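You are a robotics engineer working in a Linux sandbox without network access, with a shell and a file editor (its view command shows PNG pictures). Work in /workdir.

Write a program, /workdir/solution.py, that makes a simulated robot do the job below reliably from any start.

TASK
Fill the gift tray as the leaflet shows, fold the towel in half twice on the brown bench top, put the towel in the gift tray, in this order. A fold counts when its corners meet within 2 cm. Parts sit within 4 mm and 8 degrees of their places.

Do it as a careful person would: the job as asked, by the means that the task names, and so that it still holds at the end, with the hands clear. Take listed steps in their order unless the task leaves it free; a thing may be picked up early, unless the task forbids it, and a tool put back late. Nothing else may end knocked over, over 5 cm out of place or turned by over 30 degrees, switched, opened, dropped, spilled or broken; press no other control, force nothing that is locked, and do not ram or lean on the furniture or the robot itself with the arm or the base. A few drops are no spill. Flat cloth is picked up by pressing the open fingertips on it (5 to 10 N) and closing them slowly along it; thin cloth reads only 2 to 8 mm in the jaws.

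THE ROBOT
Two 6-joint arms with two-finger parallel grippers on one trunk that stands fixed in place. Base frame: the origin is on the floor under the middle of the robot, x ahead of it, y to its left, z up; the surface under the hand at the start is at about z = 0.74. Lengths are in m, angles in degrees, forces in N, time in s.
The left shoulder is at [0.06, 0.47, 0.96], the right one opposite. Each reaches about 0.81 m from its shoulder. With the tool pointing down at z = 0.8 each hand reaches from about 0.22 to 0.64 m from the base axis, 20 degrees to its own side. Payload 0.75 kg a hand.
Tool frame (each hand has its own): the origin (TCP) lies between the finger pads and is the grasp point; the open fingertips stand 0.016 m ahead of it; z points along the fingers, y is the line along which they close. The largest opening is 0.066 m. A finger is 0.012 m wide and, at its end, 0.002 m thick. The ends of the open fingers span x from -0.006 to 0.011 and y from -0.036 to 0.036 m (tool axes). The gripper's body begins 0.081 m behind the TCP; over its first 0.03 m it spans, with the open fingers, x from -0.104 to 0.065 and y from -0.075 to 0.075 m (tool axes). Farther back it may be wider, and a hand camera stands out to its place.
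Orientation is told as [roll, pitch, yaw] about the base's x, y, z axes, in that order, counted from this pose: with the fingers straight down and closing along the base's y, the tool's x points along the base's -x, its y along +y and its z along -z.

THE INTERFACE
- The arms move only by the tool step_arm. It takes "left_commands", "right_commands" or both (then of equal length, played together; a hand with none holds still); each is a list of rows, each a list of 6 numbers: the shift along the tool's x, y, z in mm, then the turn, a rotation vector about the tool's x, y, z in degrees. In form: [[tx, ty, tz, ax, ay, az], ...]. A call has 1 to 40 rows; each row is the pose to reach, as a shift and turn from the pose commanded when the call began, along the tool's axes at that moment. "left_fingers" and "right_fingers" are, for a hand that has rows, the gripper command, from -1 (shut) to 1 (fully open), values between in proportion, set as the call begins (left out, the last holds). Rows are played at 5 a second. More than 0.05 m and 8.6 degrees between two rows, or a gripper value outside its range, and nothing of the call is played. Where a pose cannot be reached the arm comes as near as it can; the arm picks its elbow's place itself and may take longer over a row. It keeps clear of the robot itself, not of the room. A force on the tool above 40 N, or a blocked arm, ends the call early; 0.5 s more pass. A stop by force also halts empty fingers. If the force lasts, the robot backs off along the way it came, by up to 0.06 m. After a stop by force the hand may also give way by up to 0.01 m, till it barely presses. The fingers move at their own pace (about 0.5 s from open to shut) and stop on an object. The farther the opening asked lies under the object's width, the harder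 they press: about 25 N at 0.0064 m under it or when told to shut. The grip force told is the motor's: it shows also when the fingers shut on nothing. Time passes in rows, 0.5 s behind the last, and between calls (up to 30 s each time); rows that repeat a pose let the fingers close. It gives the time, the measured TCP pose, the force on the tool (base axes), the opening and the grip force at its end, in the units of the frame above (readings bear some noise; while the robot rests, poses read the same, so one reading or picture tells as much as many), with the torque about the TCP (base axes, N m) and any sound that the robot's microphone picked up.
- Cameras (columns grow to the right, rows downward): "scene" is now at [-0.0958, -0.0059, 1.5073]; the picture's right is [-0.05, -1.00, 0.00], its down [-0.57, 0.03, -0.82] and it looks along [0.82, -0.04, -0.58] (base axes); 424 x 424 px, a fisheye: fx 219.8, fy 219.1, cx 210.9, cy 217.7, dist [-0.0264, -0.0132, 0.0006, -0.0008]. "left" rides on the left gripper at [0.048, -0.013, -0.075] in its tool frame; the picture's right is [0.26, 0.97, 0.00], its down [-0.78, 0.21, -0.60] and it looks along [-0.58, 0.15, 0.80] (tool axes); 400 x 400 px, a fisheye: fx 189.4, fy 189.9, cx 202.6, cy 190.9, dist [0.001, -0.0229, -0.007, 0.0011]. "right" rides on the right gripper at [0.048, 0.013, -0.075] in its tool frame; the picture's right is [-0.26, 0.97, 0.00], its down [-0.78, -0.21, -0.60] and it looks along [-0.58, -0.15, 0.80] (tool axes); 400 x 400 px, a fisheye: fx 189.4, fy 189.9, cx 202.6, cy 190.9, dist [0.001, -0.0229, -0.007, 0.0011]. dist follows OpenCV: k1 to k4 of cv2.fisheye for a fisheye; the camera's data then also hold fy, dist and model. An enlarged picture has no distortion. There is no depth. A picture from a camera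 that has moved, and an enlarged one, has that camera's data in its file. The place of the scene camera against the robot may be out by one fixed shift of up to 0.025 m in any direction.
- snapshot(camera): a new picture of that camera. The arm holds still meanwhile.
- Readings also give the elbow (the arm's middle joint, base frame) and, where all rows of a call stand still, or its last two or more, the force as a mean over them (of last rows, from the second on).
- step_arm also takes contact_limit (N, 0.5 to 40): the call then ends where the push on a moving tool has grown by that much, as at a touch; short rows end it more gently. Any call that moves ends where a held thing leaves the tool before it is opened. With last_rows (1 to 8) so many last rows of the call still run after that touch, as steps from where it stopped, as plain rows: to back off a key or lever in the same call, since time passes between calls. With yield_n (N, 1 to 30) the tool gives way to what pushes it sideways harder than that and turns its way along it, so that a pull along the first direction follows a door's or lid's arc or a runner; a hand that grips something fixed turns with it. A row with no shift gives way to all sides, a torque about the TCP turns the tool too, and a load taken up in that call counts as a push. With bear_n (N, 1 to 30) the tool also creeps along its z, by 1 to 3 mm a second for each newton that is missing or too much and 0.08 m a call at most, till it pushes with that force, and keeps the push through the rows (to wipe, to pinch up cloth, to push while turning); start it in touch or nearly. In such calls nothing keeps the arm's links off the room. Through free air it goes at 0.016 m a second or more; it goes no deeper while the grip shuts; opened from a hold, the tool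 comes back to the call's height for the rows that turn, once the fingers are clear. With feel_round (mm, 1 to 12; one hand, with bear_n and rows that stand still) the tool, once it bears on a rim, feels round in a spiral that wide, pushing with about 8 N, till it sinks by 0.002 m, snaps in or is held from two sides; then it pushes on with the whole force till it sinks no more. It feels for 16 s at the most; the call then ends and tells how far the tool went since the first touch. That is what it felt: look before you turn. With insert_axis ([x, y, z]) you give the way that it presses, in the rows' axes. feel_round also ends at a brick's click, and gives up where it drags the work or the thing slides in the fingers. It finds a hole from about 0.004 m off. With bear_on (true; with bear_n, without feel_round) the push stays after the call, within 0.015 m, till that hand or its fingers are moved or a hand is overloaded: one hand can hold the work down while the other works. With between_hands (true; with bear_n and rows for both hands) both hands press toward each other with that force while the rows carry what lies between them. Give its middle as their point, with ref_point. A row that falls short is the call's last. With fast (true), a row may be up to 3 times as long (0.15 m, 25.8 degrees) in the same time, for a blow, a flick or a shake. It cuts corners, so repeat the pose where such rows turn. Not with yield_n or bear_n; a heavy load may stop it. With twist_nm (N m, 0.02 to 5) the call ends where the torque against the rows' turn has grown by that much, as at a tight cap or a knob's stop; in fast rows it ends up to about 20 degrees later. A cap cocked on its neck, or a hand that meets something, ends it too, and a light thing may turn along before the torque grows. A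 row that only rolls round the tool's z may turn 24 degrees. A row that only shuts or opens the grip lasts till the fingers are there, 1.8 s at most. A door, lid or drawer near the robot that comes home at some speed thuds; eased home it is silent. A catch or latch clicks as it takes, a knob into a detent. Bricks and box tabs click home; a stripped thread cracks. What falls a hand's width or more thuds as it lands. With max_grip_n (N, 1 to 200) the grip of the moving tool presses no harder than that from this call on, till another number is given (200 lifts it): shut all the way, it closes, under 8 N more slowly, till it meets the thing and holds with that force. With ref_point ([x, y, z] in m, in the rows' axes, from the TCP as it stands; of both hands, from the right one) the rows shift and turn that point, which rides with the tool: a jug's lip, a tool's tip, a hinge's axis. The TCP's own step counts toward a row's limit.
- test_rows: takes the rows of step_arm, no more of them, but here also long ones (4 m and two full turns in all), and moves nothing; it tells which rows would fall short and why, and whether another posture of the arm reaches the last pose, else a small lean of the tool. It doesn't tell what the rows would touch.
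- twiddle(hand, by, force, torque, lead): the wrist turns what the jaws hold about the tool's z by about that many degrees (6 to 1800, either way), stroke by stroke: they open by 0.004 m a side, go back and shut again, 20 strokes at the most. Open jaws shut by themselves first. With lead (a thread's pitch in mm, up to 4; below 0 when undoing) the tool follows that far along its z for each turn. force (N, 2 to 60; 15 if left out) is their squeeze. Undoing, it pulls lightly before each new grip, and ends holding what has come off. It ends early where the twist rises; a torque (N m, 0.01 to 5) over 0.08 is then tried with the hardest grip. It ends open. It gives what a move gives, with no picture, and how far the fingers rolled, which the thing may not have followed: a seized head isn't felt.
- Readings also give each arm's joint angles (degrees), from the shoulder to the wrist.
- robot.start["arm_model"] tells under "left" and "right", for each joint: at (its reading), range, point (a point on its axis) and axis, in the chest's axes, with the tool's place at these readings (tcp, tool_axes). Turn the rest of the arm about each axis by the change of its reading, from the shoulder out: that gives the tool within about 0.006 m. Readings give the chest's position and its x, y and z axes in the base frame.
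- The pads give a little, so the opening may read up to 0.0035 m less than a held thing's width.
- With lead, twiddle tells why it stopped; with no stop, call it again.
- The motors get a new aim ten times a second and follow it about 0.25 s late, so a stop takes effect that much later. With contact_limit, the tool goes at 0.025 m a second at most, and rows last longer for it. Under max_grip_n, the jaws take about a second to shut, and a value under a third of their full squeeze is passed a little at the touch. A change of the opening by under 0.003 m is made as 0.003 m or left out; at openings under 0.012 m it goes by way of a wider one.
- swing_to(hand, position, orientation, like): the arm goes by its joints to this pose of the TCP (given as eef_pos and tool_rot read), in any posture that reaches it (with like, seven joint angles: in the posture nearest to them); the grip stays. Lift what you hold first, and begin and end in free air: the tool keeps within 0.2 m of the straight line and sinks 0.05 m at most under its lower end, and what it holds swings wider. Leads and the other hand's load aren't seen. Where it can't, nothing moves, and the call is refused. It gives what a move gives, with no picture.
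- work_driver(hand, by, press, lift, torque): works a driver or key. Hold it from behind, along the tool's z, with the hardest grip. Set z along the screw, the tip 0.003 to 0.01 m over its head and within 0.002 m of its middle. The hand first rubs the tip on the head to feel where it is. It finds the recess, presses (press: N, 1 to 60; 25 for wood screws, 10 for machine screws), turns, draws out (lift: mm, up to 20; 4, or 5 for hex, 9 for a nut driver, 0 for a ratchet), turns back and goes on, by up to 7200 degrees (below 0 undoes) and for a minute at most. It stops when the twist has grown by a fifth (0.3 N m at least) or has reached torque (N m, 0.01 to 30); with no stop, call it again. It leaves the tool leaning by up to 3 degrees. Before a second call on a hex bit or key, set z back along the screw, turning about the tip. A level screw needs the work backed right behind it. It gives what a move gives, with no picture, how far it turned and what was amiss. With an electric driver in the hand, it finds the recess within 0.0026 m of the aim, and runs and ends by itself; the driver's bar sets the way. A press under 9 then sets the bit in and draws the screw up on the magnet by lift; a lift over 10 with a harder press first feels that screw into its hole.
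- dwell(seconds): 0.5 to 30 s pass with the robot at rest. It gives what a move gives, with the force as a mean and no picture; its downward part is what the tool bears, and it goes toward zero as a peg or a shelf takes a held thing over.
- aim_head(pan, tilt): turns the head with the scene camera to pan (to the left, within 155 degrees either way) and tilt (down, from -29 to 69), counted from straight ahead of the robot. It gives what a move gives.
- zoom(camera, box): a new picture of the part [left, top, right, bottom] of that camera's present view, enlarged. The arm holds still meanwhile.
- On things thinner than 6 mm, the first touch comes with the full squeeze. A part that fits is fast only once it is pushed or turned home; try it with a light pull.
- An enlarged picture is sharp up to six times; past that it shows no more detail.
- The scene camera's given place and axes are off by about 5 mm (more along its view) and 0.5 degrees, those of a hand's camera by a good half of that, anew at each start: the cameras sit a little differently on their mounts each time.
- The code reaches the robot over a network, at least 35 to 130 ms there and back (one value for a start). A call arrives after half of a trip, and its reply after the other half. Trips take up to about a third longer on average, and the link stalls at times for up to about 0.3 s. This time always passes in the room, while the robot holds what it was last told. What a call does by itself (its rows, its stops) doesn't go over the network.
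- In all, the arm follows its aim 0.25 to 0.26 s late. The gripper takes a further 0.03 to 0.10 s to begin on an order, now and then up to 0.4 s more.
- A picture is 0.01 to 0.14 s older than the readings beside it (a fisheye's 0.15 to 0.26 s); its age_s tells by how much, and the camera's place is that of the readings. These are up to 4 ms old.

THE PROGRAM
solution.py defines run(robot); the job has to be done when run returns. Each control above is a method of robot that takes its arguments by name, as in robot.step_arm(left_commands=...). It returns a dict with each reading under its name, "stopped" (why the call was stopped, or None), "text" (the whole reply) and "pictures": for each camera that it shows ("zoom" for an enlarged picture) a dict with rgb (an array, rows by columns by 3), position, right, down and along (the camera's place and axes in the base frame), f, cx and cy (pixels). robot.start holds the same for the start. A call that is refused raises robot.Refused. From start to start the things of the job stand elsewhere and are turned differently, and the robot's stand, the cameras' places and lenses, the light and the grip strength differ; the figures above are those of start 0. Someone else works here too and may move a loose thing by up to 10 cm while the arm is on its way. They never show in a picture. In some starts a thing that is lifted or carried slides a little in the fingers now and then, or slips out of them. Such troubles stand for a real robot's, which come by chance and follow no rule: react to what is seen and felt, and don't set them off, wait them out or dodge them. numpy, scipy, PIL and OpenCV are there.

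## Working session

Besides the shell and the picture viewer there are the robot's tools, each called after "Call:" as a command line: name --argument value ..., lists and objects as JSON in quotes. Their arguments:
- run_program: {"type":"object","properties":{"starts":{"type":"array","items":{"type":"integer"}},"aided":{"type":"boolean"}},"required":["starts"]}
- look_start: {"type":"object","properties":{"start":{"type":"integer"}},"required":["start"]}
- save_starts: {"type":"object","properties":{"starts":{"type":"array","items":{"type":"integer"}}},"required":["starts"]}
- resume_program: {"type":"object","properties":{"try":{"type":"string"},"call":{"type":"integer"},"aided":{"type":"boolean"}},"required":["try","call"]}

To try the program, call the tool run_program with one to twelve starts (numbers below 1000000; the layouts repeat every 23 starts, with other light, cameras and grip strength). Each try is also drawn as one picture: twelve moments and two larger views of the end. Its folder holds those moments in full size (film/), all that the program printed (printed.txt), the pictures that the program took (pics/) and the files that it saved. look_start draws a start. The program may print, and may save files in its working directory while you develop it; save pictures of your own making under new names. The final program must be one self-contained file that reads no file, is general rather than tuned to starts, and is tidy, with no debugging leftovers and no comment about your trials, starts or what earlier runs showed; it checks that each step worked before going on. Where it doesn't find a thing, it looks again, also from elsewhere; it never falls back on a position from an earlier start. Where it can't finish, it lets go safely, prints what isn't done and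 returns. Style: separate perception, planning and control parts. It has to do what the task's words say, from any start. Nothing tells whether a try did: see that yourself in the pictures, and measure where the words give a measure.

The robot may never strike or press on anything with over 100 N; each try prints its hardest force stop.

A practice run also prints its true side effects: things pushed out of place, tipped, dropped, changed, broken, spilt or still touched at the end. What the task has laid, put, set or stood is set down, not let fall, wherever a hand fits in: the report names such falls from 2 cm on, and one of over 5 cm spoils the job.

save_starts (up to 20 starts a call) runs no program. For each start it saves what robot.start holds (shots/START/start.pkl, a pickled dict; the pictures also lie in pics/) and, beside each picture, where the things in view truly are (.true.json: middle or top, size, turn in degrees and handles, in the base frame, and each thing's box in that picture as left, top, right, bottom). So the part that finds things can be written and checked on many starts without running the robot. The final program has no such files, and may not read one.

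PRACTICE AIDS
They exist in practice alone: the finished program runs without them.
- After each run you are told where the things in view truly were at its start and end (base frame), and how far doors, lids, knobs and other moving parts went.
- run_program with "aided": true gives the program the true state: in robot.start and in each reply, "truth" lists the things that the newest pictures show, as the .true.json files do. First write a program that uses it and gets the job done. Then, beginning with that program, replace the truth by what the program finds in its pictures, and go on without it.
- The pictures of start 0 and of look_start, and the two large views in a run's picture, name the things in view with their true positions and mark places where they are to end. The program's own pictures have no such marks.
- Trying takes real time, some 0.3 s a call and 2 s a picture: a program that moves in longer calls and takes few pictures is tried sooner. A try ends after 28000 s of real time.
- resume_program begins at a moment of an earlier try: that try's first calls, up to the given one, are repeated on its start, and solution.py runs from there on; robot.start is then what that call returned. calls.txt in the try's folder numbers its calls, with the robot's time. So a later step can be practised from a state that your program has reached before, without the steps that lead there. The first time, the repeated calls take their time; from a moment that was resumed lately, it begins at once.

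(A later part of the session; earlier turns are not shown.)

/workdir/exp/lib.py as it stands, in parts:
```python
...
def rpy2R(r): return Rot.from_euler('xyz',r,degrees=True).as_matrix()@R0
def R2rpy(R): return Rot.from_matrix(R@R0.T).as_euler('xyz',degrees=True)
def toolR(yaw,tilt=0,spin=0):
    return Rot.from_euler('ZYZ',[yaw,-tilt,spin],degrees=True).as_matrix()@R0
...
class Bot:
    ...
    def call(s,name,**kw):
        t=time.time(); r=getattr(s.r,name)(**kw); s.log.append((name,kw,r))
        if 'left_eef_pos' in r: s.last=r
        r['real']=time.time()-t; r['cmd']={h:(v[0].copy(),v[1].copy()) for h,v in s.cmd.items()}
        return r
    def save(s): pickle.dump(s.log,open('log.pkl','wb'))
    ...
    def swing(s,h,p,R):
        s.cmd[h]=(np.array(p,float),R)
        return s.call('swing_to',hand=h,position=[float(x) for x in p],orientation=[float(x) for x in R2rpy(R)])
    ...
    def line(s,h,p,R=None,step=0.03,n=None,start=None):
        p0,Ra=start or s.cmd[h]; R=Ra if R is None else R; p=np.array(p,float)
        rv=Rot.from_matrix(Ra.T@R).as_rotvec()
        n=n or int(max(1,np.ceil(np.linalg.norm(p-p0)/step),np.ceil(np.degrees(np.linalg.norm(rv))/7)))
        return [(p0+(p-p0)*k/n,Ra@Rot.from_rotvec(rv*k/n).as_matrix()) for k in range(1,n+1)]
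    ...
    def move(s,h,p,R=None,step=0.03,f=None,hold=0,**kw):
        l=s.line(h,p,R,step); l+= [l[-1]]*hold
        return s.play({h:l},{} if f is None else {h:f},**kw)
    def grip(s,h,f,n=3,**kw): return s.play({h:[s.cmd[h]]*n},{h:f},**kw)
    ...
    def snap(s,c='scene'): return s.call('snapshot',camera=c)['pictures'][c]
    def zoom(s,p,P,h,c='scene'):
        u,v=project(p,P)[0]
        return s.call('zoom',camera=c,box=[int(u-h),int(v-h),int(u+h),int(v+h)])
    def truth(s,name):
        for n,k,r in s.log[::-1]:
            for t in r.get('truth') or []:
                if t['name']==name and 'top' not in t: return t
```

```bash
cd /workdir; cat > tools/mont.py <<'E'
import sys,cv2,numpy as np
def montage(files,out,cols=4,scale=1.0,gain=1.0,label=True):
    ims=[]
    for x in files:
        i=cv2.imread(x) if isinstance(x,str) else x
        i=cv2.resize(np.clip(i*float(gain),0,255).astype('uint8'),None,fx=scale,fy=scale,interpolation=cv2.INTER_CUBIC if scale>1 else cv2.INTER_AREA)
        if label and isinstance(x,str): cv2.putText(i,x.split('/')[-1][:-4],(3,14),0,0.45,(0,255,255),1)
        ims.append(i)
    H=max(i.shape[0] for i in ims);W=max(i.shape[1] for i in ims)
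    ims=[np.pad(i,((0,H-i.shape[0]),(0,W-i.shape[1]),(0,0))) for i in ims]
    cols=min(cols,len(ims))
    while len(ims)%cols: ims.append(np.zeros_like(ims[0]))
    cv2.imwrite(out,np.vstack([np.hstack(ims[k:k+cols]) for k in range(0,len(ims),cols)]))
if __name__=='__main__':
    montage(sys.argv[4:],'/workdir/view/a.png',int(sys.argv[1]),float(sys.argv[2]),float(sys.argv[3]))
E
python3 tools/mont.py 4 1 1.1 runs/006_start0/pics/*zoom.png
```

```text
(no output)
```

View /workdir/view/a.png

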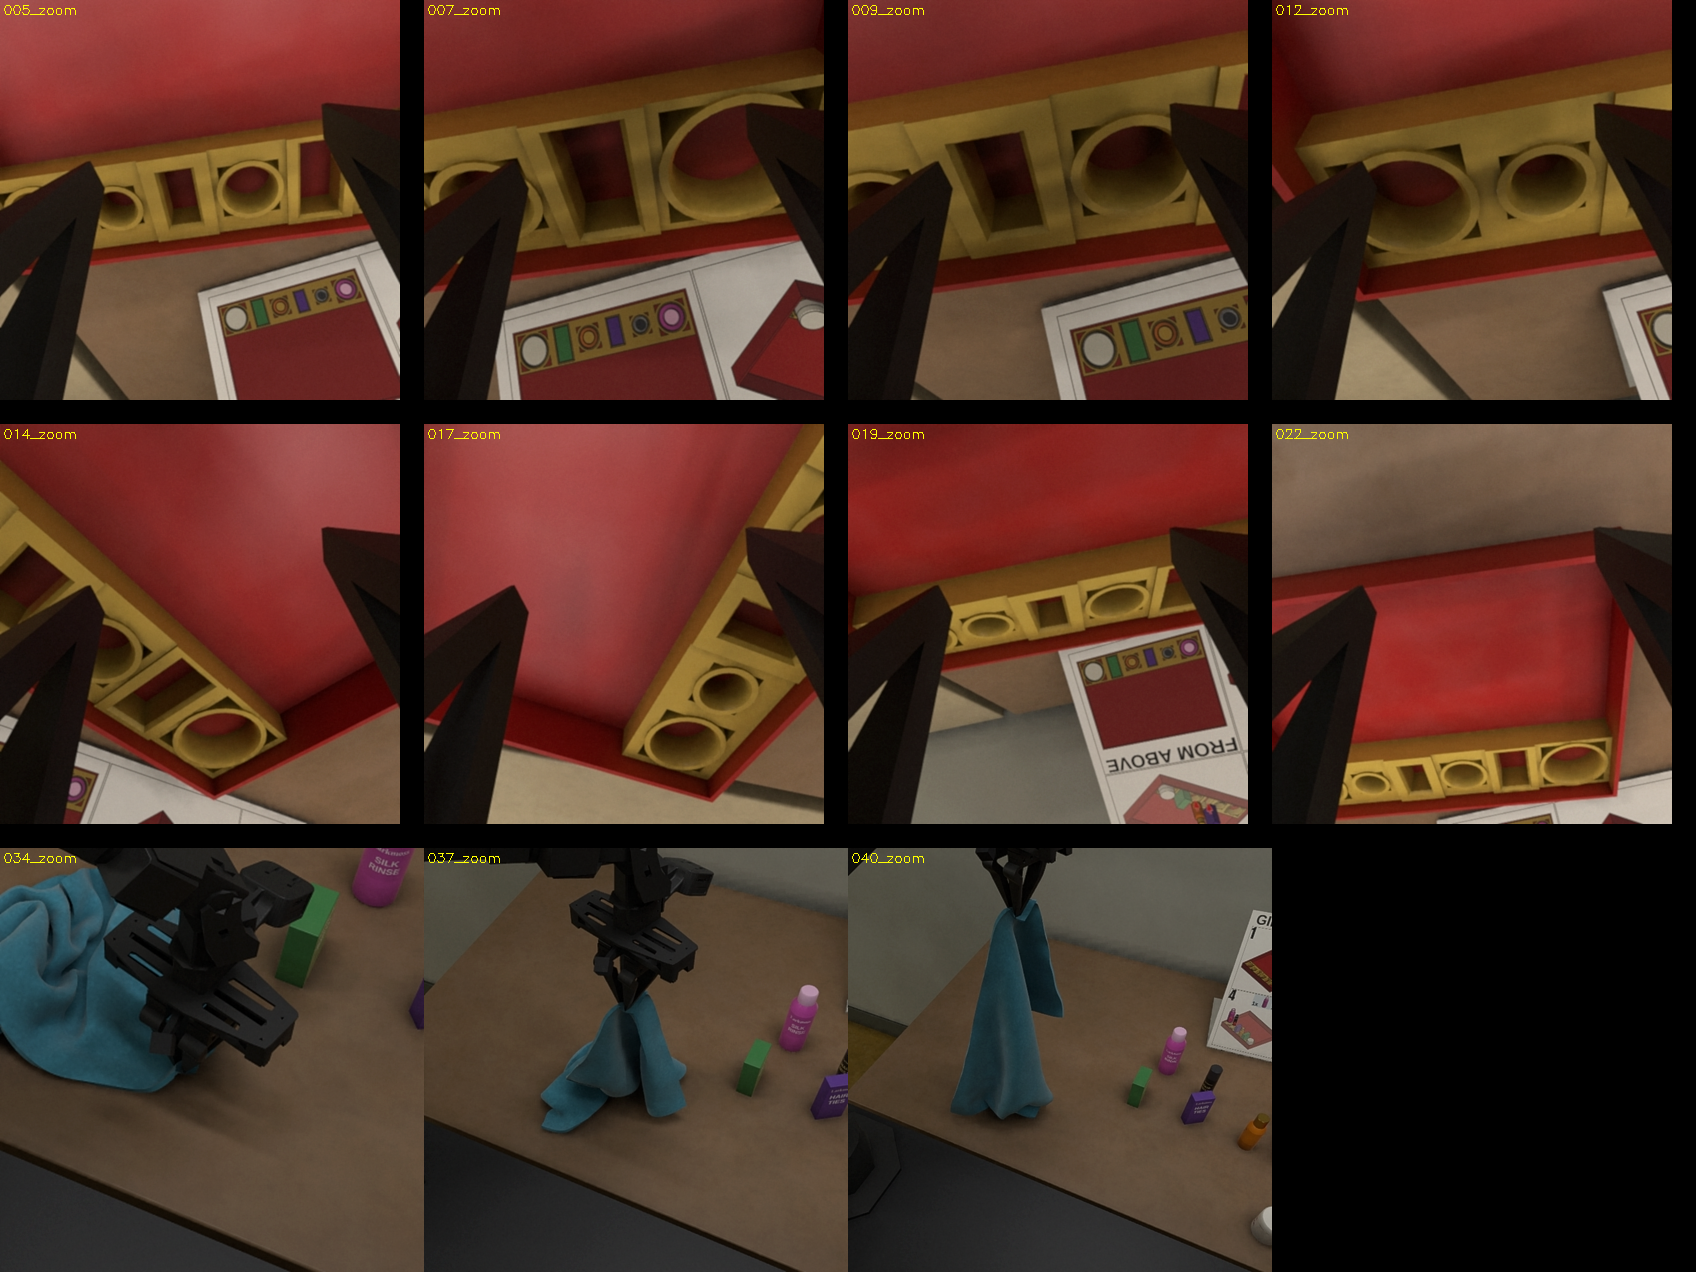

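```bash
cd /workdir; python3 -c "import mujoco" ; python3 -c "import numba"; which gcc g++ cc; python3 -c "import matplotlib"; python3 tools/mont.py 2 2 1.5 runs/006_start0/pics/0{07,12,14}_zoom.png runs/005_start0/pics/009_zoom.png
```

```text
Traceback (most recent call last):
  File "<string>", line 1, in <module>
    import numba
ModuleNotFoundError: No module named 'numba'
which: no gcc in (/usr/local/sbin:/usr/local/bin:/usr/sbin:/usr/bin:/sbin:/bin)
which: no g++ in (/usr/local/sbin:/usr/local/bin:/usr/sbin:/usr/bin:/sbin:/bin)
which: no cc in (/usr/local/sbin:/usr/local/bin:/usr/sbin:/usr/bin:/sbin:/bin)
Traceback (most recent call last):
  File "<string>", line 1, in <module>
    import matplotlib
ModuleNotFoundError: No module named 'matplotlib'
```

View /workdir/view/a.png

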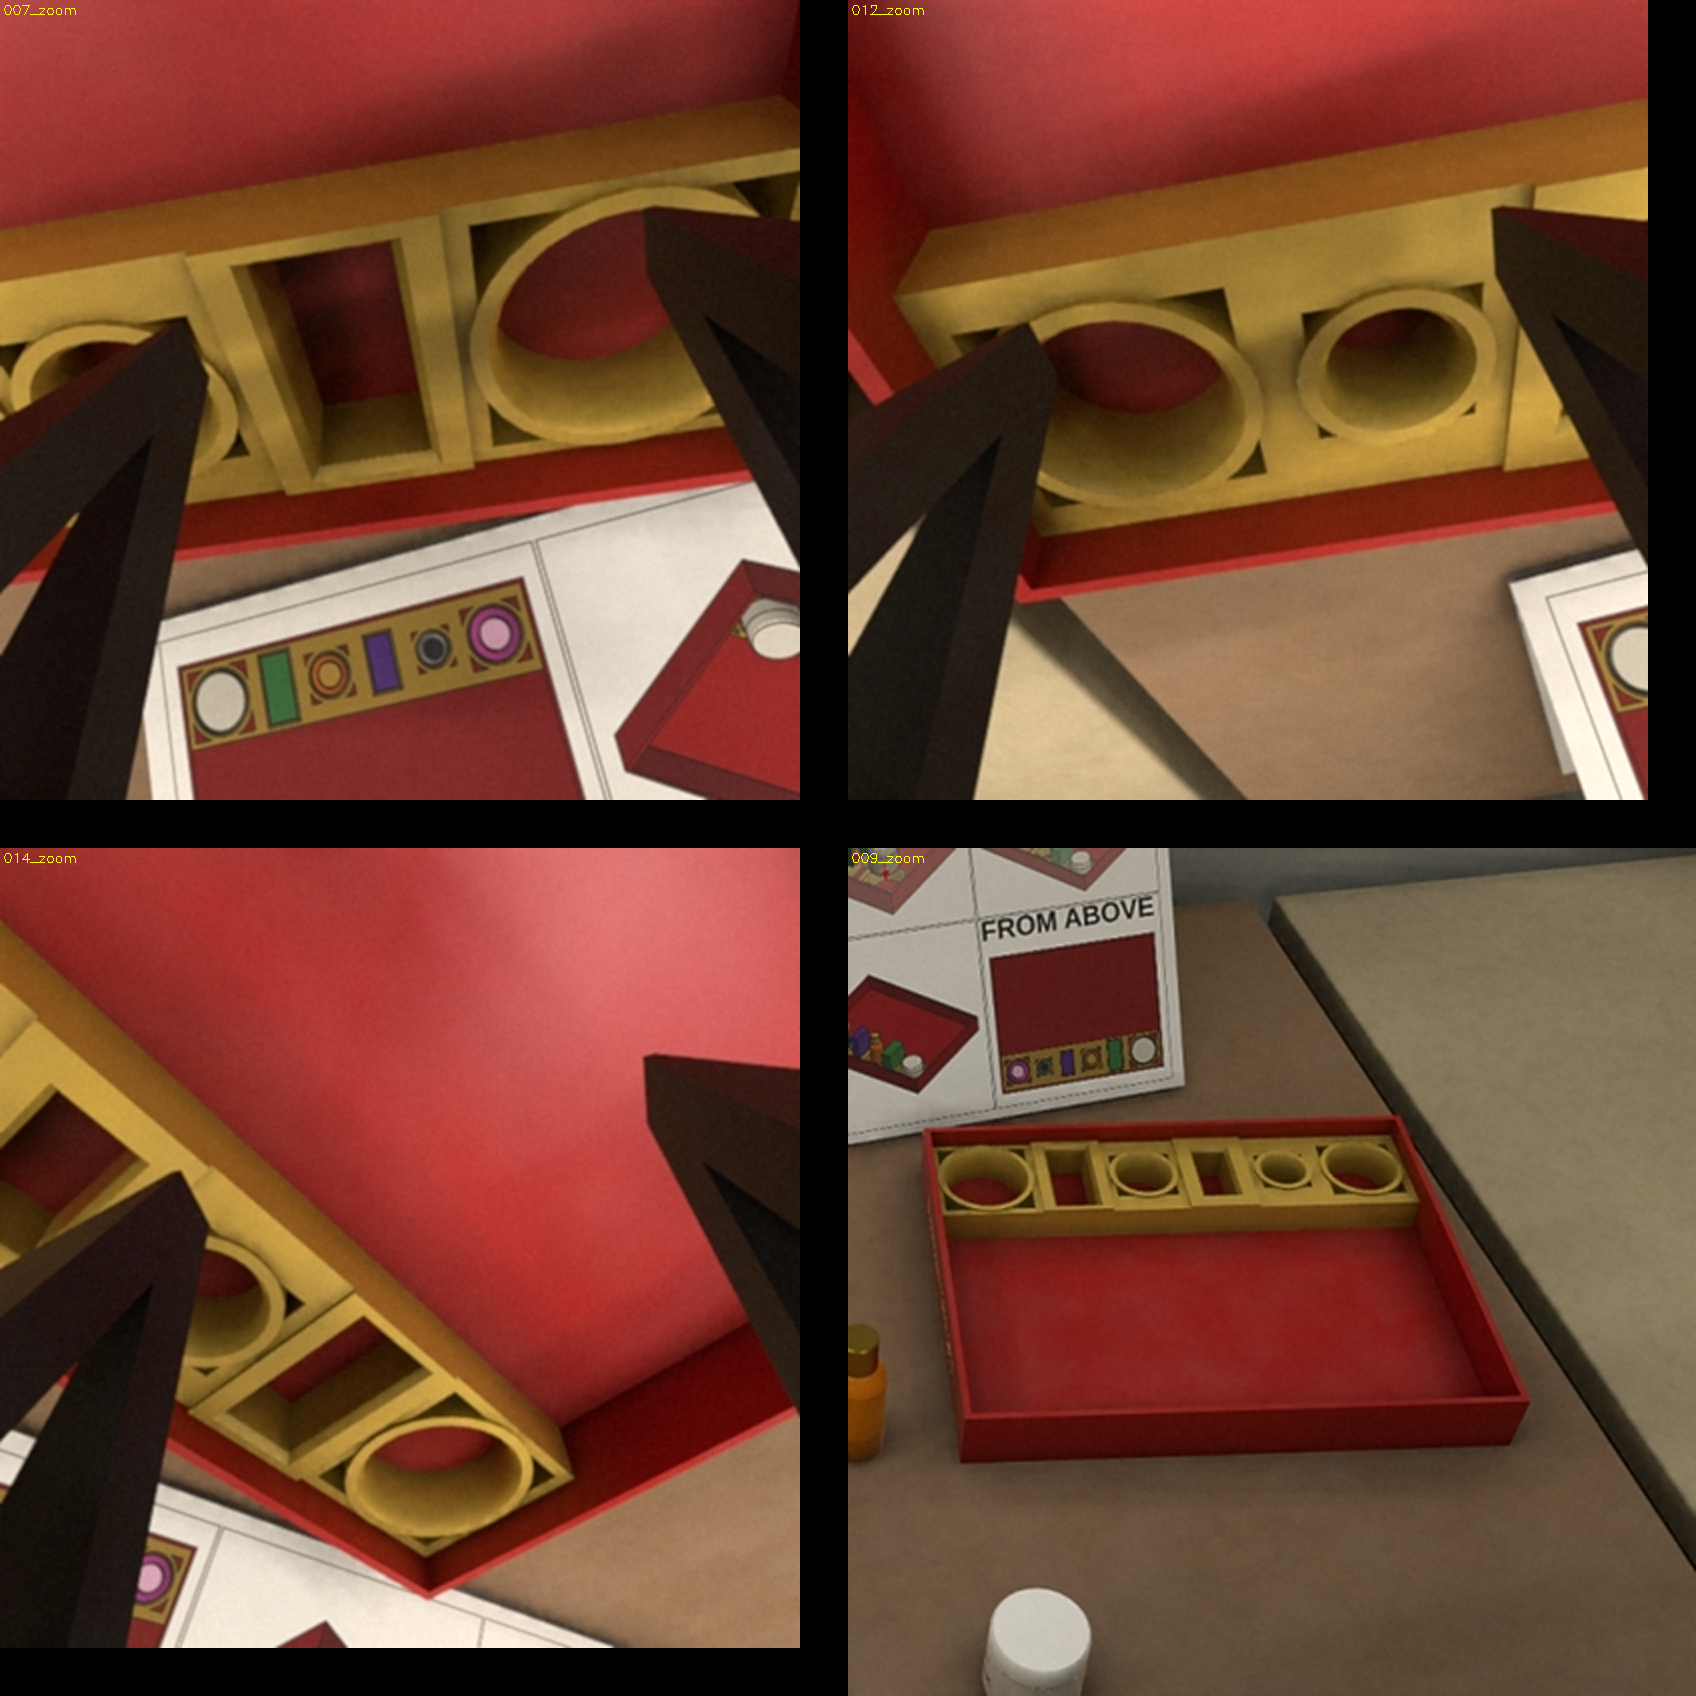

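```bash
cd /workdir; python3 -c "import mujoco; print(mujoco.__version__)"; cat > /tmp/a.py <<'E'
import json,numpy as np
p=json.load(open('runs/005_start0/pics/009_zoom.json'))
def bp(u,v,z):
    u=(u-848)/2-0.25; v=(v-848)/2-0.25
    d=np.array(p['right'])*(u-p['cx'])/p['f']+np.array(p['down'])*(v-p['cy'])/p['f']+np.array(p['along'])
    o=np.array(p['position']); return o+d*(z-o[2])/d[2]
C=np.array([bp(*q,0.78)[:2] for q in [(923,1129),(1398,1116),(1530,1402),(964,1418)]])
print(C,C.mean(0),[np.linalg.norm(C[i]-C[i-1]) for i in range(4)])
import cv2
A,_=cv2.estimateAffine2D(C,np.array([[-.125,-.16],[-.125,.16],[.125,.16],[.125,-.16]]),method=cv2.LMEDS)
for n,q in dict(jar=[(946,1178),(1028,1176)],g=[(1044,1151),(1089,1150),(1099,1205),(1052,1206)],o=[(1115,1173),(1171,1171)],p=[(1189,1152),(1227,1150),(1241,1194),(1201,1196)],b=[(1261,1169),(1304,1168)],k=[(1326,1167),(1397,1165)],edge=[(943,1216),(1418,1201)],gc=[(1031,1143),(1098,1141)],pc=[(1169,1139),(1238,1137)]).items():
    print(n,np.round([A@np.r_[bp(*x,0.77)[:2],1] for x in q],4).tolist())
E
python3 /tmp/a.py
```

```text
3.10.0
[[ 0.69022086 -0.23249711]
 [ 0.64900811 -0.54391573]
 [ 0.4060984  -0.51338034]
 [ 0.44914469 -0.20123709]] [ 0.54861801 -0.37275757] [np.float64(0.24309443943688433), np.float64(0.3141338015562794), np.float64(0.24482143664471534), np.float64(0.31509743611556273)]
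jar [[-0.0872, -0.1481], [-0.0869, -0.0942]]
g [[-0.1111, -0.08], [-0.1108, -0.0499], [-0.0574, -0.0525], [-0.0577, -0.0828]]
o [[-0.0874, -0.0367], [-0.0878, 0.0004]]
p [[-0.106, 0.0162], [-0.107, 0.0419], [-0.0639, 0.0412], [-0.0631, 0.0149]]
b [[-0.0873, 0.06], [-0.0871, 0.0885]]
k [[-0.0875, 0.1033], [-0.0874, 0.1506]]
edge [[-0.0514, -0.1538], [-0.0525, 0.1538]]
gc [[-0.1195, -0.0875], [-0.1196, -0.0424]]
pc [[-0.1196, 0.0055], [-0.1197, 0.0523]]
```

```bash
cd /workdir; cat > tools/bundle.py <<'E'
import sys,json,pickle,numpy as np,cv2
sys.path.insert(0,'/workdir/tools')
from scipy.spatial.transform import Rotation as Rot
from scipy.ndimage import map_coordinates
from scipy.optimize import least_squares
from mont import montage
def load(f):
    p=json.load(open(f+'.json')); p['rgb']=cv2.imread(f+'.png')[...,::-1].astype(np.float32); return p
M0=dict(wall=0.004,zf=0.004,xi=-0.055,zc=0.028,zr=0.030,xc=-0.088,
 y0=-0.121,r0=0.027,y1=-0.066,a1=0.0285,b1=0.0145,y2=-0.018,r2=0.018,y3=0.0285,a3=0.0225,b3=0.0125,y4=0.074,r4=0.014,y5=0.127,r5=0.023,c1=0.0225,c3=0.0235)
def seg(a,b,n): 
    t=(np.arange(n)+.5)/n; a=np.array(a);b=np.array(b); return a+t[:,None]*(b-a), np.tile((b-a)/np.linalg.norm(b-a),(n,1))
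def model(m):
    E=[]
    def add(P,T,S,ch,face=None): E.append((P,T,np.broadcast_to(S,P.shape),np.full(len(P),ch),np.broadcast_to(face if face is not None else (0,0,1.),P.shape)))
    for i in (0,2,4,5):
        a=np.linspace(0,2*np.pi,48,endpoint=False); S=np.c_[np.cos(a),np.sin(a),0*a]
        add(np.array([m['xc'],m[f'y{i}'],m['zr']])+m[f'r{i}']*S,np.c_[-S[:,1],S[:,0],0*a],S,0)
    xb=-.125+m['wall']; ye=.16-m['wall']
    for i in (1,3):
        a,b,y=m[f'a{i}'],m[f'b{i}'],m[f'y{i}']; x=m['xc']; z=m['zr']
        for s in (-1,1):
            add(*seg((x-a*.9,y+s*b,z),(x+a*.9,y+s*b,z),14),(0,s,0),0)
            add(*seg((x+s*a,y-b*.8,z),(x+s*a,y+b*.8,z),8),(s,0,0),0)
        add(*seg((m['xi'],y-.018,z),(m['xi'],y+.018,z),10),(-1,0,0),0)
        add(*seg((xb,y-.018,z),(xb,y+.018,z),10),(1,0,0),0,(1,0,0))
    for ya,yb in ((-.152,-.092),(-.04,.002),(.056,.152)):
        add(*seg((m['xi'],ya,m['zc']),(m['xi'],yb,m['zc']),16),(-1,0,0),0)
        add(*seg((xb,ya,m['zc']),(xb,yb,m['zc']),16),(1,0,0),0,(1,0,0))
    add(*seg((m['xi'],-.15,m['zf']),(m['xi'],.15,m['zf']),50),(0,0,1),1,(1,0,0))
    for s in (-1,1):
        add(*seg((-.118,s*ye,m['zc']),(-.058,s*ye,m['zc']),12),(0,-s,0),0,(0,-s,0))
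        add(*seg((s*.125,-.157,.04),(s*.125,.157,.04),50),(-s,0,0),2,(-s,0,0))
        add(*seg((-.122,s*.16,.04),(.122,s*.16,.04),40),(0,-s,0),2,(0,-s,0))
        add(*seg((s*.125,-.157,0),(s*.125,.157,0),50),(0,0,1),2,(s,0,0))
        add(*seg((-.122,s*.16,0),(.122,s*.16,0),40),(0,0,1),2,(0,s,0))
        add(*seg((-s*xb,-.152,.04),(-s*xb,.152,.04),50),(s,0,0),3,(-s,0,0))
        add(*seg((-.118,s*ye,.04),(.118,s*ye,.04),40),(0,s,0),3,(0,-s,0))
    return [np.concatenate(x) for x in zip(*E)]
def feats(rgb):
    r,g,b=cv2.GaussianBlur(rgb,(0,0),0.7).transpose(2,0,1); s=r+g+b+10
    return [g/np.percentile(g,90),3*(g-b)/s,2*(r-g)/s,r/np.percentile(r,90)]
tray=np.array([0.55,-0.398,0.74]); Rt=Rot.from_euler('z',172,degrees=True).as_matrix()
def campose(p,x):
    R=Rot.from_rotvec(x[3:]).as_matrix()@np.array([p['right'],p['down'],p['along']]).T
    return Rt.T@(np.array(p['position'])+x[:3]-tray),Rt.T@R
def proj(p,x,P):
    c,R=campose(p,x); q=(P-c)@R
    return np.c_[p['cx']+p['f']*q[:,0]/q[:,2],p['cy']+p['f']*q[:,1]/q[:,2]],q[:,2]
def match(p,x,m,W):
    P,T,S,ch,F=model(m); c,R=campose(p,x); uv,z=proj(p,x,P)
    d=c-P; ok=(z>0.02)&(np.sum(d*F,1)>0.1*np.linalg.norm(d,axis=1))&(uv.min(1)>3)&(uv.max(1)<len(p['rgb'])-3)
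    inside=(np.abs(P[:,0])<.124)&(np.abs(P[:,1])<.159)
    q=P+d*((.04-P[:,2])/d[:,2])[:,None]
    ok&=~inside|((np.abs(q[:,0])<.1215)&(np.abs(q[:,1])<.1565))|(P[:,2]>.039)
    t=proj(p,x,P+T*1e-4)[0]-uv; n=np.c_[-t[:,1],t[:,0]]; n/=np.linalg.norm(n,axis=1)[:,None]
    n*=np.sign(np.sum(n*(proj(p,x,P+S*1e-4)[0]-uv),1))[:,None]
    k=np.arange(-W,W+.01,.5); pts=uv[:,None]+k[None,:,None]*n[:,None]
    prof=np.zeros(pts.shape[:2])
    for j,f in enumerate(p['F']): prof[ch==j]=map_coordinates(f,[pts[ch==j,:,1],pts[ch==j,:,0]],order=1,mode='nearest')
    dark=map_coordinates(p['dark'],[pts[...,1],pts[...,0]],order=0,mode='nearest')>0
    g=np.gradient(prof,axis=1)*2; g[dark]=0
    j=np.argmax((g*np.exp(-.5*(k/W/.8)**2))[:,1:-1],1)+1; i=np.arange(len(P))
    a,b,cc=g[i,j-1],g[i,j],g[i,j+1]; ok&=(b>0.02)&(b>=a)&(b>=cc)&(a>0)&(cc>0)
    off=k[j]+.5*.5*(a-cc)/np.minimum(a-2*b+cc,-1e-9)
    return ok,uv+off[:,None]*n,n
if __name__=='__main__':
    V=[load(f'runs/006_start0/pics/{k:03d}_zoom') for k in (5,7,9,12,14,17,19,22)]+[load('runs/005_start0/pics/009_zoom')]
    for p in V:
        p['F']=feats(p['rgb']); r=cv2.GaussianBlur(p['rgb'],(0,0),1)
        p['dark']=cv2.dilate(cv2.morphologyEx(((r[...,0]<50)&(r[...,0]-r[...,1]<22)).astype(np.uint8),cv2.MORPH_OPEN,np.ones((9,9))),np.ones((7,7)))
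    X=np.zeros((len(V),6)); X[-1,:3]=[-0.012,-0.019,0.014]; m=dict(M0)
    for vi,p in enumerate(V):
        best=None
        for a in ([(0,0)] if vi==8 else [(i,j) for i in (-.06,-.03,0,.03,.06) for j in (-.04,0,.04)]):
            x=X[vi].copy(); x[3:5]=a[::-1]
            for W in (16,12,8,5,3):
                ok,q,n=match(p,x,m,W); P=model(m)[0][ok]
                x=least_squares(lambda y:np.r_[np.sum((proj(p,y,P)[0]-q[ok])*n[ok],1),y[:3]/.02,y[3:]/(.06 if vi<8 else .003)],x,loss='cauchy',f_scale=W/4,x_scale=[.001]*3+[.005]*3,max_nfev=8).x
            sc=np.sum(np.abs(np.sum((proj(p,x,P)[0]-q[ok])*n[ok],1))<1.5)
            if best is None or sc>best[0]: best=sc,x
        X[vi]=best[1]; print(vi,best[0],np.round(X[vi,:3]*1000,1),np.round(np.degrees(X[vi,3:]),2))
    keys=list(m)
    for W in (8,6,4,3,3):
        Ms=[match(p,x,m,W) for p,x in zip(V,X)]
        def res(y):
            P=model(dict(zip(keys,y[:len(keys)])))[0]; Y=y[len(keys):].reshape(-1,6)
            return np.concatenate([np.sum((proj(p,x,P[ok])[0]-q[ok])*n[ok],1) for p,x,(ok,q,n) in zip(V,Y,Ms)])
        s=least_squares(res,np.r_[[m[k] for k in keys],X.ravel()],loss='cauchy',f_scale=W/6,x_scale=1e-3,max_nfev=12)
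        m=dict(zip(keys,s.x)); X=s.x[len(keys):].reshape(-1,6); print(np.median(np.abs(s.fun)),len(s.fun))
    print({k:round(v*1000,2) for k,v in m.items()})
    for p,x in zip(V,X): print(np.round(p['position'],3),np.round(x[:3]*1000,1),np.round(np.degrees(x[3:]),2))
    ims=[]
    for p,x in zip(V,X):
        im=cv2.resize(np.clip(p['rgb'][...,::-1]*1.3,0,255).astype(np.uint8),None,fx=1.3,fy=1.3); ok,q,n=match(p,x,m,3)
        for u in proj(p,x,model(m)[0][ok])[0]: cv2.circle(im,tuple(((u+.5)*1.3*16-8).astype(int)),14,(255,255,0),-1,cv2.LINE_AA,4)
        ims.append(im)
    montage(ims,'view/a.png',3)
E
time python3 tools/bundle.py
```

```text
0 244 [ 7.6 -2.   4.9] [ 2.41  3.04 -1.93]
1 119 [ 6.  -2.8  3.9] [ 2.11  3.47 -2.19]
2 120 [ 4.6 -2.9  3.2] [ 2.52  3.04 -2.29]
3 102 [ 3.9 -3.5  3.6] [ 2.92  2.77 -2.22]
4 205 [1.5 0.1 6.9] [ 1.18  2.87 -2.86]
5 181 [9.1 1.  0.8] [ 1.06  2.91 -2.69]
6 198 [ 3.8 -0.1  2.3] [ 1.29  2.02 -3.76]
7 370 [ 1.8 -7.4  6.4] [ 2.18  2.46 -1.56]
8 511 [-19.2 -11.8   2.9] [-0.08 -0.86 -0.45]
0.2301786172975417 2965
0.17631893357850506 2979
0.13442365643836396 2778
0.11483598370588134 2639
0.11608071644736644 2635
{'wall': np.float64(3.89), 'zf': np.float64(4.31), 'xi': np.float64(-54.67), 'zc': np.float64(26.36), 'zr': np.float64(28.36), 'xc': np.float64(-87.82), 'y0': np.float64(-121.73), 'r0': np.float64(27.56), 'y1': np.float64(-65.37), 'a1': np.float64(29.58), 'b1': np.float64(15.38), 'y2': np.float64(-17.75), 'r2': np.float64(18.71), 'y3': np.float64(30.52), 'a3': np.float64(23.65), 'b3': np.float64(12.13), 'y4': np.float64(74.82), 'r4': np.float64(14.66), 'y5': np.float64(126.7), 'r5': np.float64(22.64), 'c1': np.float64(-586392.17), 'c3': np.float64(459722.71)}
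[ 0.509 -0.387  0.968] [ 0.4 -2.9  0.7] [ 2.42  1.21 -1.77]
[ 0.556 -0.308  0.878] [ 1.7 -4.6  0.4] [ 2.22  1.56 -1.96]
[ 0.556 -0.399  0.865] [ 0.9 -3.7  0.2] [ 2.33  1.21 -2.18]
[ 0.536 -0.487  0.867] [ 0.1 -3.  -0.6] [ 2.57  0.66 -2.23]
[ 0.522 -0.435  0.916] [-0.5 -4.7 -1.3] [ 2.57  1.42 -2.06]
[ 0.544 -0.352  0.917] [ 3.  -3.5  1.5] [ 2.39  1.37 -1.97]
[ 0.419 -0.386  0.891] [ 1.8 -3.6 -1.3] [ 1.45  1.43 -3.22]
[ 0.35  -0.289  0.969] [ 1.3 -2.   2.1] [ 1.7   2.02 -2.24]
[-0.107 -0.018  1.489] [-15.  -10.2   1.7] [-0.24 -0.67 -0.51]
real	0m10.457s
user	0m13.196s
sys	0m0.228s
```

View /workdir/view/a.png

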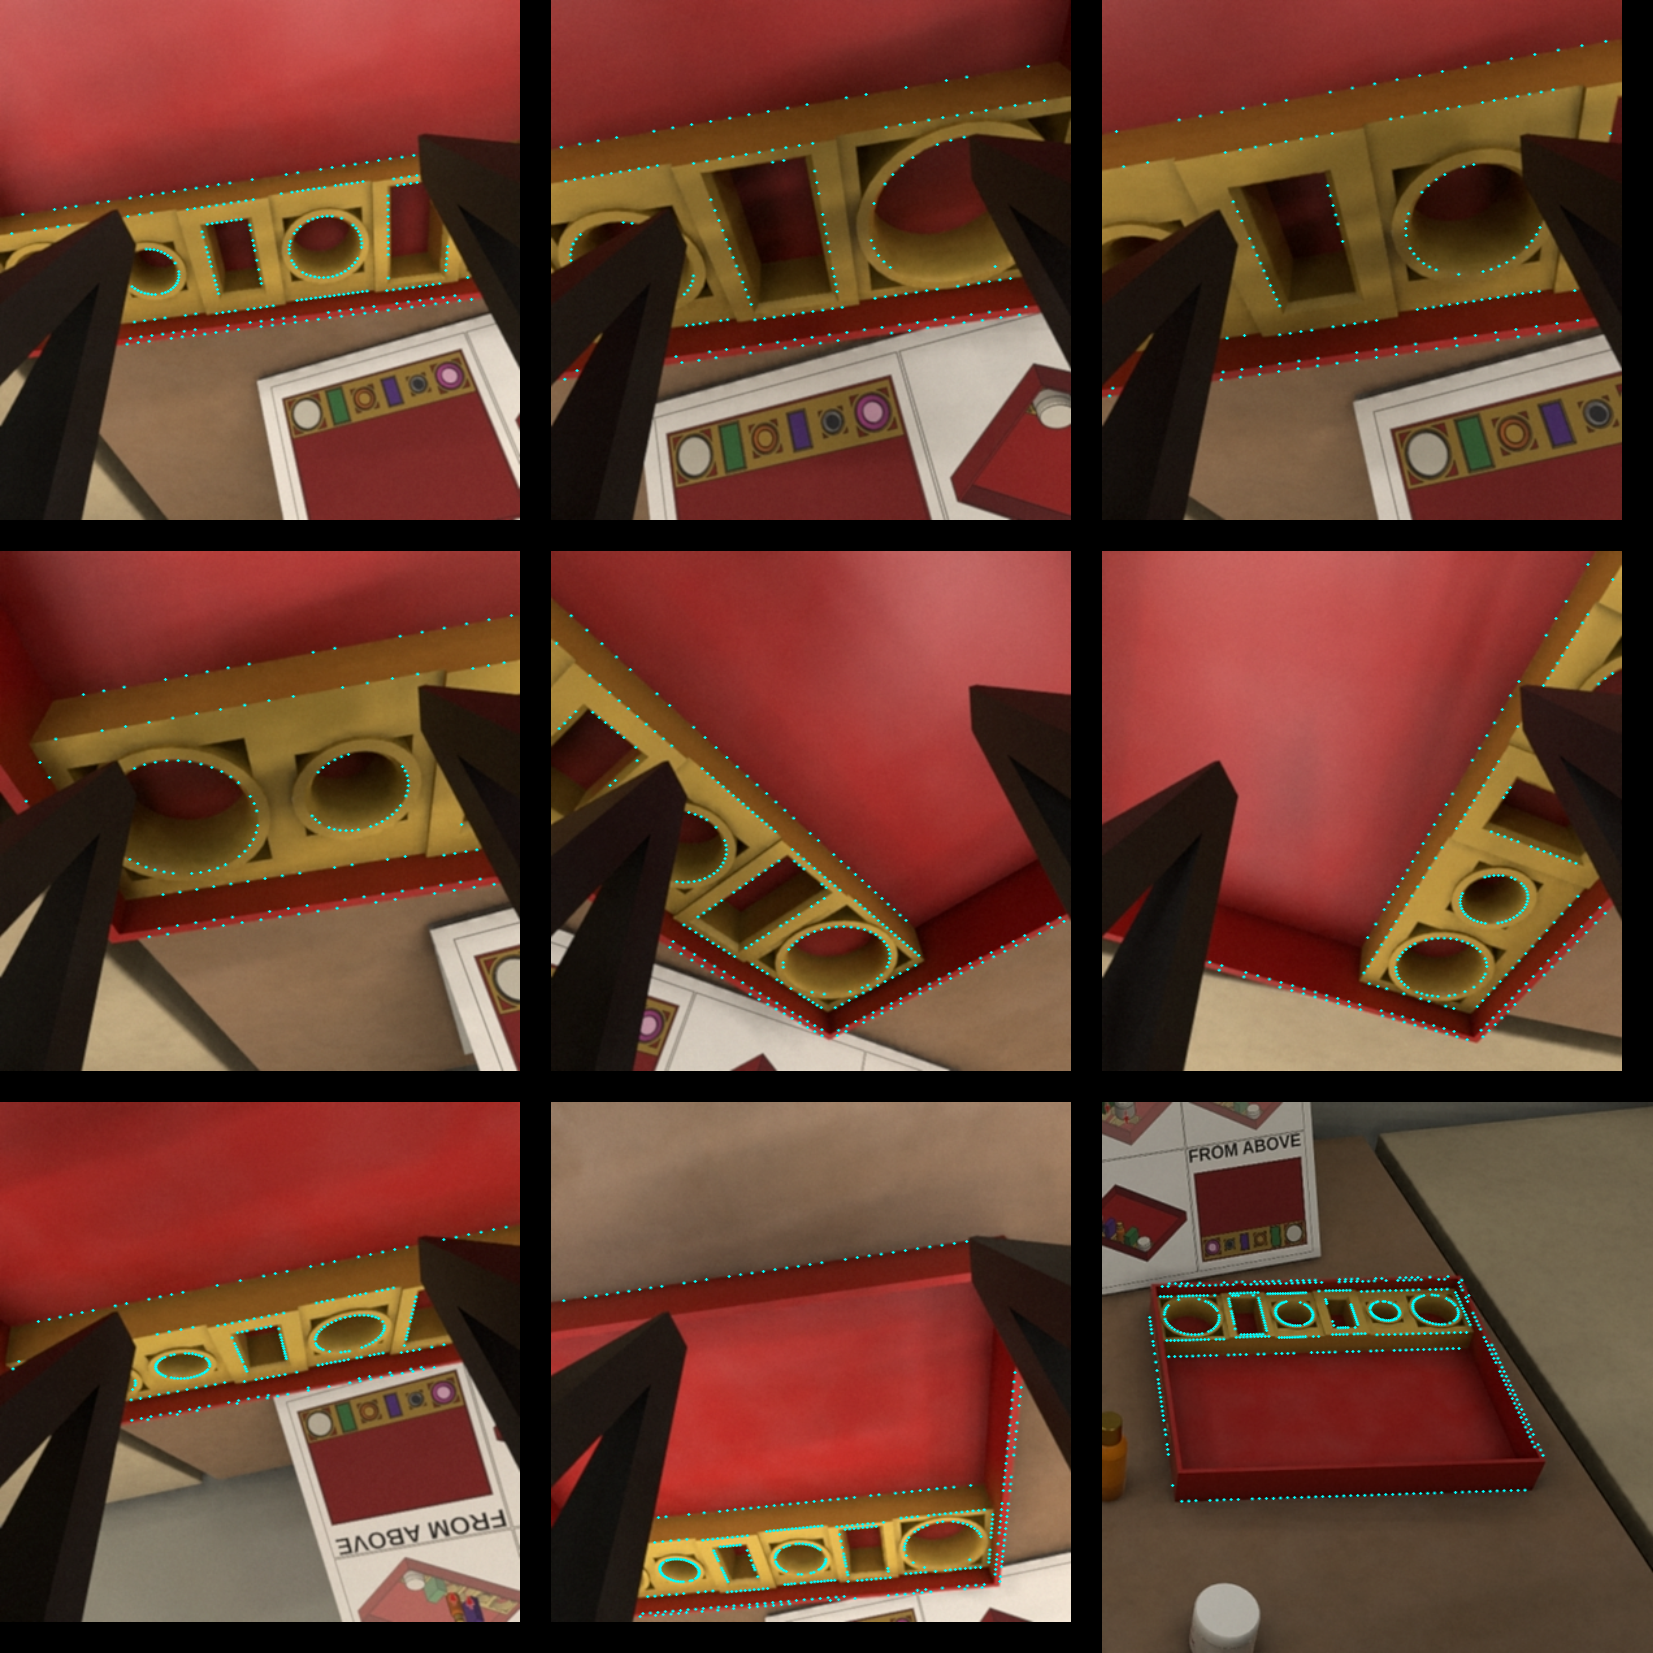

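```bash
cd /workdir; python3 - <<'E'
import pickle,numpy as np
for s in (0,3,7,12,20):
    d=pickle.load(open(f'shots/{s}/start.pkl','rb')); m=d['arm_model']['left']; P=np.array(m['point'])
    print(d['chest position'],P[1],np.linalg.norm(P[3]-P[1]),np.linalg.norm(P[5]-P[3]),np.linalg.norm(m['tcp']-P[5]),d['pictures']['left']['f'],d['pictures']['scene']['f'],d['pictures']['left']['rgb'].shape)
    for h in ('left','right'):
        from scipy.spatial.transform import Rotation as Rot
        R=Rot.from_euler('xyz',d[h+'_tool_rot'],degrees=True).as_matrix()@np.diag([-1,1,-1]); p=d['pictures'][h]
        print('   ',np.round(R.T@(p['position']-d[h+'_eef_pos']),4),np.round(R.T@p['along'],3),p['f'],p['cx'],p['cy'])
E
cat >> exp/lib.py <<'E'
SH={'left':np.array([0.06,0.47,0.96]),'right':np.array([0.06,-0.47,0.96])}; SG={'left':-1,'right':1}
L1,L2,L3,A0=0.30594,0.3,0.1997,np.arctan2(0.3,0.06)
def rx(a): return Rot.from_euler('x',a).as_matrix()
def ry(a): return Rot.from_euler('y',a).as_matrix()
def rz(a): return Rot.from_euler('z',a).as_matrix()
TOOL=np.array([[0,0,1.],[0,1,0],[-1,0,0]])
def fk(h,q):
    q=np.radians(q); s=SG[h]; R=rz(s*q[0])
    p=SH[h]+R@ry(q[1]-A0)@[L1,0,0]; R=R@ry(q[1]+q[2]-np.pi/2); p=p+R@[L2,0,0]
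    R=R@rx(s*q[3])@ry(q[4])@rx(s*q[5]); return p+R@[L3,0,0],R@TOOL
def ik(h,p,R):
    s=SG[h]; w=np.array(p)-L3*R[:,2]-SH[h]; r=np.hypot(w[0],w[1]); d=np.linalg.norm(w)
    if d>L1+L2-1e-4: return None
    az=np.arctan2(w[1],w[0]); el=np.arctan2(w[2],r)
    up=el+np.arccos((L1*L1+d*d-L2*L2)/(2*L1*d)); fo=el-np.arccos((L2*L2+d*d-L1*L1)/(2*L2*d))
    q1=A0-up; q2=np.pi/2-q1-fo; M=(rz(az)@ry(-fo)).T@R@TOOL.T
    q4=np.arccos(np.clip(M[0,0],-1,1)); q3=np.arctan2(M[1,0],-M[2,0]); q5=np.arctan2(M[0,1],M[0,2])
    return np.degrees([s*az,q1,q2,s*q3,q4,s*q5])
def joints(r,h): q=r[h+'_joint angles']; return np.array(q[:2]+q[3:])
E
python3 - <<'E'
exec(open('exp/lib.py').read())
for n,k,r in pickle.load(open('runs/006_start0/log.pkl','rb'))[:16:3]:
    if 'right_eef_pos' in r:
        for h in ('left','right'):
            p,R=fk(h,joints(r,h)); print(np.round((p-r[h+'_eef_pos'])*1000,1),np.round(R2rpy(R)-r[h+'_tool_rot'],1),np.round(ik(h,r[h+'_eef_pos'],rpy2R(r[h+'_tool_rot']))-joints(r,h),2))
print([ (n,list(r.keys())[:6]) for n,k,r in pickle.load(open('runs/006_start0/log.pkl','rb'))[3:5]])
E
cat > exp/e2.py <<'E'
def run(robot):
    b=Bot(robot); rng=np.random.default_rng(1)
    try:
        t=b.truth('gift tray'); c=np.array(t['centre']); a=np.radians(t['yaw'])
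        b.swing('left',[0.30,0.55,1.05],toolR(0))
        b.swing('right',[0.30,-0.62,1.05],toolR(0))
        b.call('aim_head',pan=-10,tilt=50); sc=b.snap()
        b.zoom(sc,c,55)
        for n in ['hair mask jar','shampoo bar box','hair oil bottle','hair tie box','hair mist bottle','conditioner bottle']:
            b.zoom(sc,b.truth(n)['centre'],30)
        b.swing('right',[0.45,-0.40,0.98],toolR(0))
        k=0
        while k<22:
            tilt=rng.uniform(0,50); p=c+rz(a)@[-0.07,0,0]+[rng.uniform(-.14,.05),rng.uniform(-.14,.14),0]; p[2]=rng.uniform(0.90,0.98)-tilt*0.0006
            az=np.degrees(np.arctan2(p[1]+.47,p[0]-.06)); R=toolR(az+rng.uniform(-1,1)*(90-tilt),tilt)
            l=b.line('right',p,R)
            if len(l)>36 or any(ik('right',*x) is None or ik('right',*x)[2]<25 or ik('right',*x)[4]<20 for x in l) or p[1]>-0.2: continue
            k+=1; b.move('right',p,R,hold=1); b.snap('right')
            if k%4==0:
                for d in ([.002,0,0],[.004,0,0],[0,.002,0],[0,.004,0],[0,0,-.004],[0,0,-.012],[0,0,.004],[0,0,0.02]): b.move('right',b.cmd['right'][0]+d)
        b.move('right',[0.45,-0.35,1.0],toolR(10)) if len(b.line('right',[0.45,-0.35,1.0],toolR(10)))<40 else b.swing('right',[0.45,-0.35,1.0],toolR(10))
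        for f in (1,0.5,0,-0.5,-1,1):
            b.grip('right',f); b.snap('right')
        for h,pts in (('right',[(0.36,-0.2,20,30),(0.42,-0.1,30,50),(0.5,-0.08,45,40),(0.32,-0.08,0,60)]),('left',[(0.36,0.2,20,-30),(0.42,0.1,30,-50),(0.5,0.08,45,-40),(0.32,0.05,0,-60),(0.4,-0.05,50,-55)])):
            for x,y,tilt,yaw in pts:
                b.swing(h,[x,y,0.93],toolR(yaw,tilt)); b.grip(h,1,n=1); b.snap(h); b.call('zoom',camera=h,box=[100,80,300,280])
            b.swing(h,[0.3,-0.55*SG[h],1.05],toolR(0))
    finally: b.save()
E
cat exp/lib.py exp/e2.py > solution.py
```

```text
[-0.0001, -0.0001, 0.96] [0.06 0.47 0.  ] 0.3058555541428012 0.3000322149369964 0.19972636280671616 189.4 219.8 (400, 400, 3)
    [ 0.0476 -0.0127 -0.0752] [-0.577  0.153  0.802] 189.4 202.6 190.9
    [ 0.0479  0.0131 -0.0748] [-0.577 -0.154  0.802] 189.4 202.6 190.9
[-0.0001, -0.0001, 0.96] [0.06 0.47 0.  ] 0.3058300998920806 0.29996843167240117 0.19972345881242892 189.4 219.8 (400, 400, 3)
    [ 0.0479 -0.0133 -0.0752] [-0.578  0.152  0.802] 189.4 202.6 190.9
    [ 0.0478  0.0131 -0.0745] [-0.578 -0.154  0.802] 189.4 202.6 190.9
[-0.0001, 0.0, 0.9599] [0.06 0.47 0.  ] 0.3058476418087934 0.29998076605009194 0.19972776471988068 189.4 219.8 (400, 400, 3)
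    [ 0.0487 -0.0135 -0.0752] [-0.576  0.154  0.803] 189.4 202.6 190.9
    [ 0.0479  0.0126 -0.0746] [-0.577 -0.151  0.803] 189.4 202.6 190.9
[0.0, 0.0002, 0.9601] [0.06 0.47 0.  ] 0.30587025026962006 0.2999771491297295 0.19972546157162838 189.4 219.8 (400, 400, 3)
    [ 0.0478 -0.0125 -0.0752] [-0.578  0.153  0.802] 189.4 202.6 190.9
    [ 0.0481  0.0128 -0.0746] [-0.577 -0.152  0.803] 189.4 202.6 190.9
[0.0001, -0.0, 0.96] [0.06 0.47 0.  ] 0.3058274350021593 0.2999608307762865 0.19972746431074517 189.4 219.8 (400, 400, 3)
    [ 0.0479 -0.0135 -0.0753] [-0.576  0.155  0.803] 189.4 202.6 190.9
    [ 0.0481  0.0129 -0.0745] [-0.577 -0.151  0.803] 189.4 202.6 190.9
[-0.3 -0.7 -0.2] [ 0.   0.1 -0.1] [-0.05 -0.14  0.18 -0.06 -0.11  0.05]
[ 0.3  0.3 -0.1] [-0.1  0.1 -0. ] [-0.   -0.15  0.17 -0.01 -0.14 -0.  ]
[ 0.5 -0.  -0.3] [ 0.   0.  -0.1] [-0.06 -0.1   0.04  0.04  0.03  0.04]
[ 0.2  0.5 -0. ] [-0. -0.  0.] [-0.07 -0.05  0.08  0.05 -0.02 -0.06]
[ 0.4 -0.2 -0. ] [ 0.   0.  -0.1] [-0.09 -0.07  0.06  0.03 -0.01  0.01]
[ 0.6 -0.4 -0.1] [-0.  -0.   0.1] [ 0.04 -0.12  0.21 -0.01 -0.1   0.1 ]
[ 0.3  0.2 -0.2] [-0.1  0.1 -0. ] [ 0.04 -0.17  0.11 -0.03 -0.09  0.04]
[ 0.3 -0.  -0.2] [0.  0.1 0. ] [ 0.04 -0.09  0.12 -0.31 -0.09  0.36]
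[('step_arm', ['stopped', 'text', 'time_s', 'left_eef_pos', 'left_tool_rot', 'left_force']), ('zoom', ['stopped', 'text', '1.86 times; it has an f, cx and cy of its own', 'truth', 'pictures', 'real'])]
```

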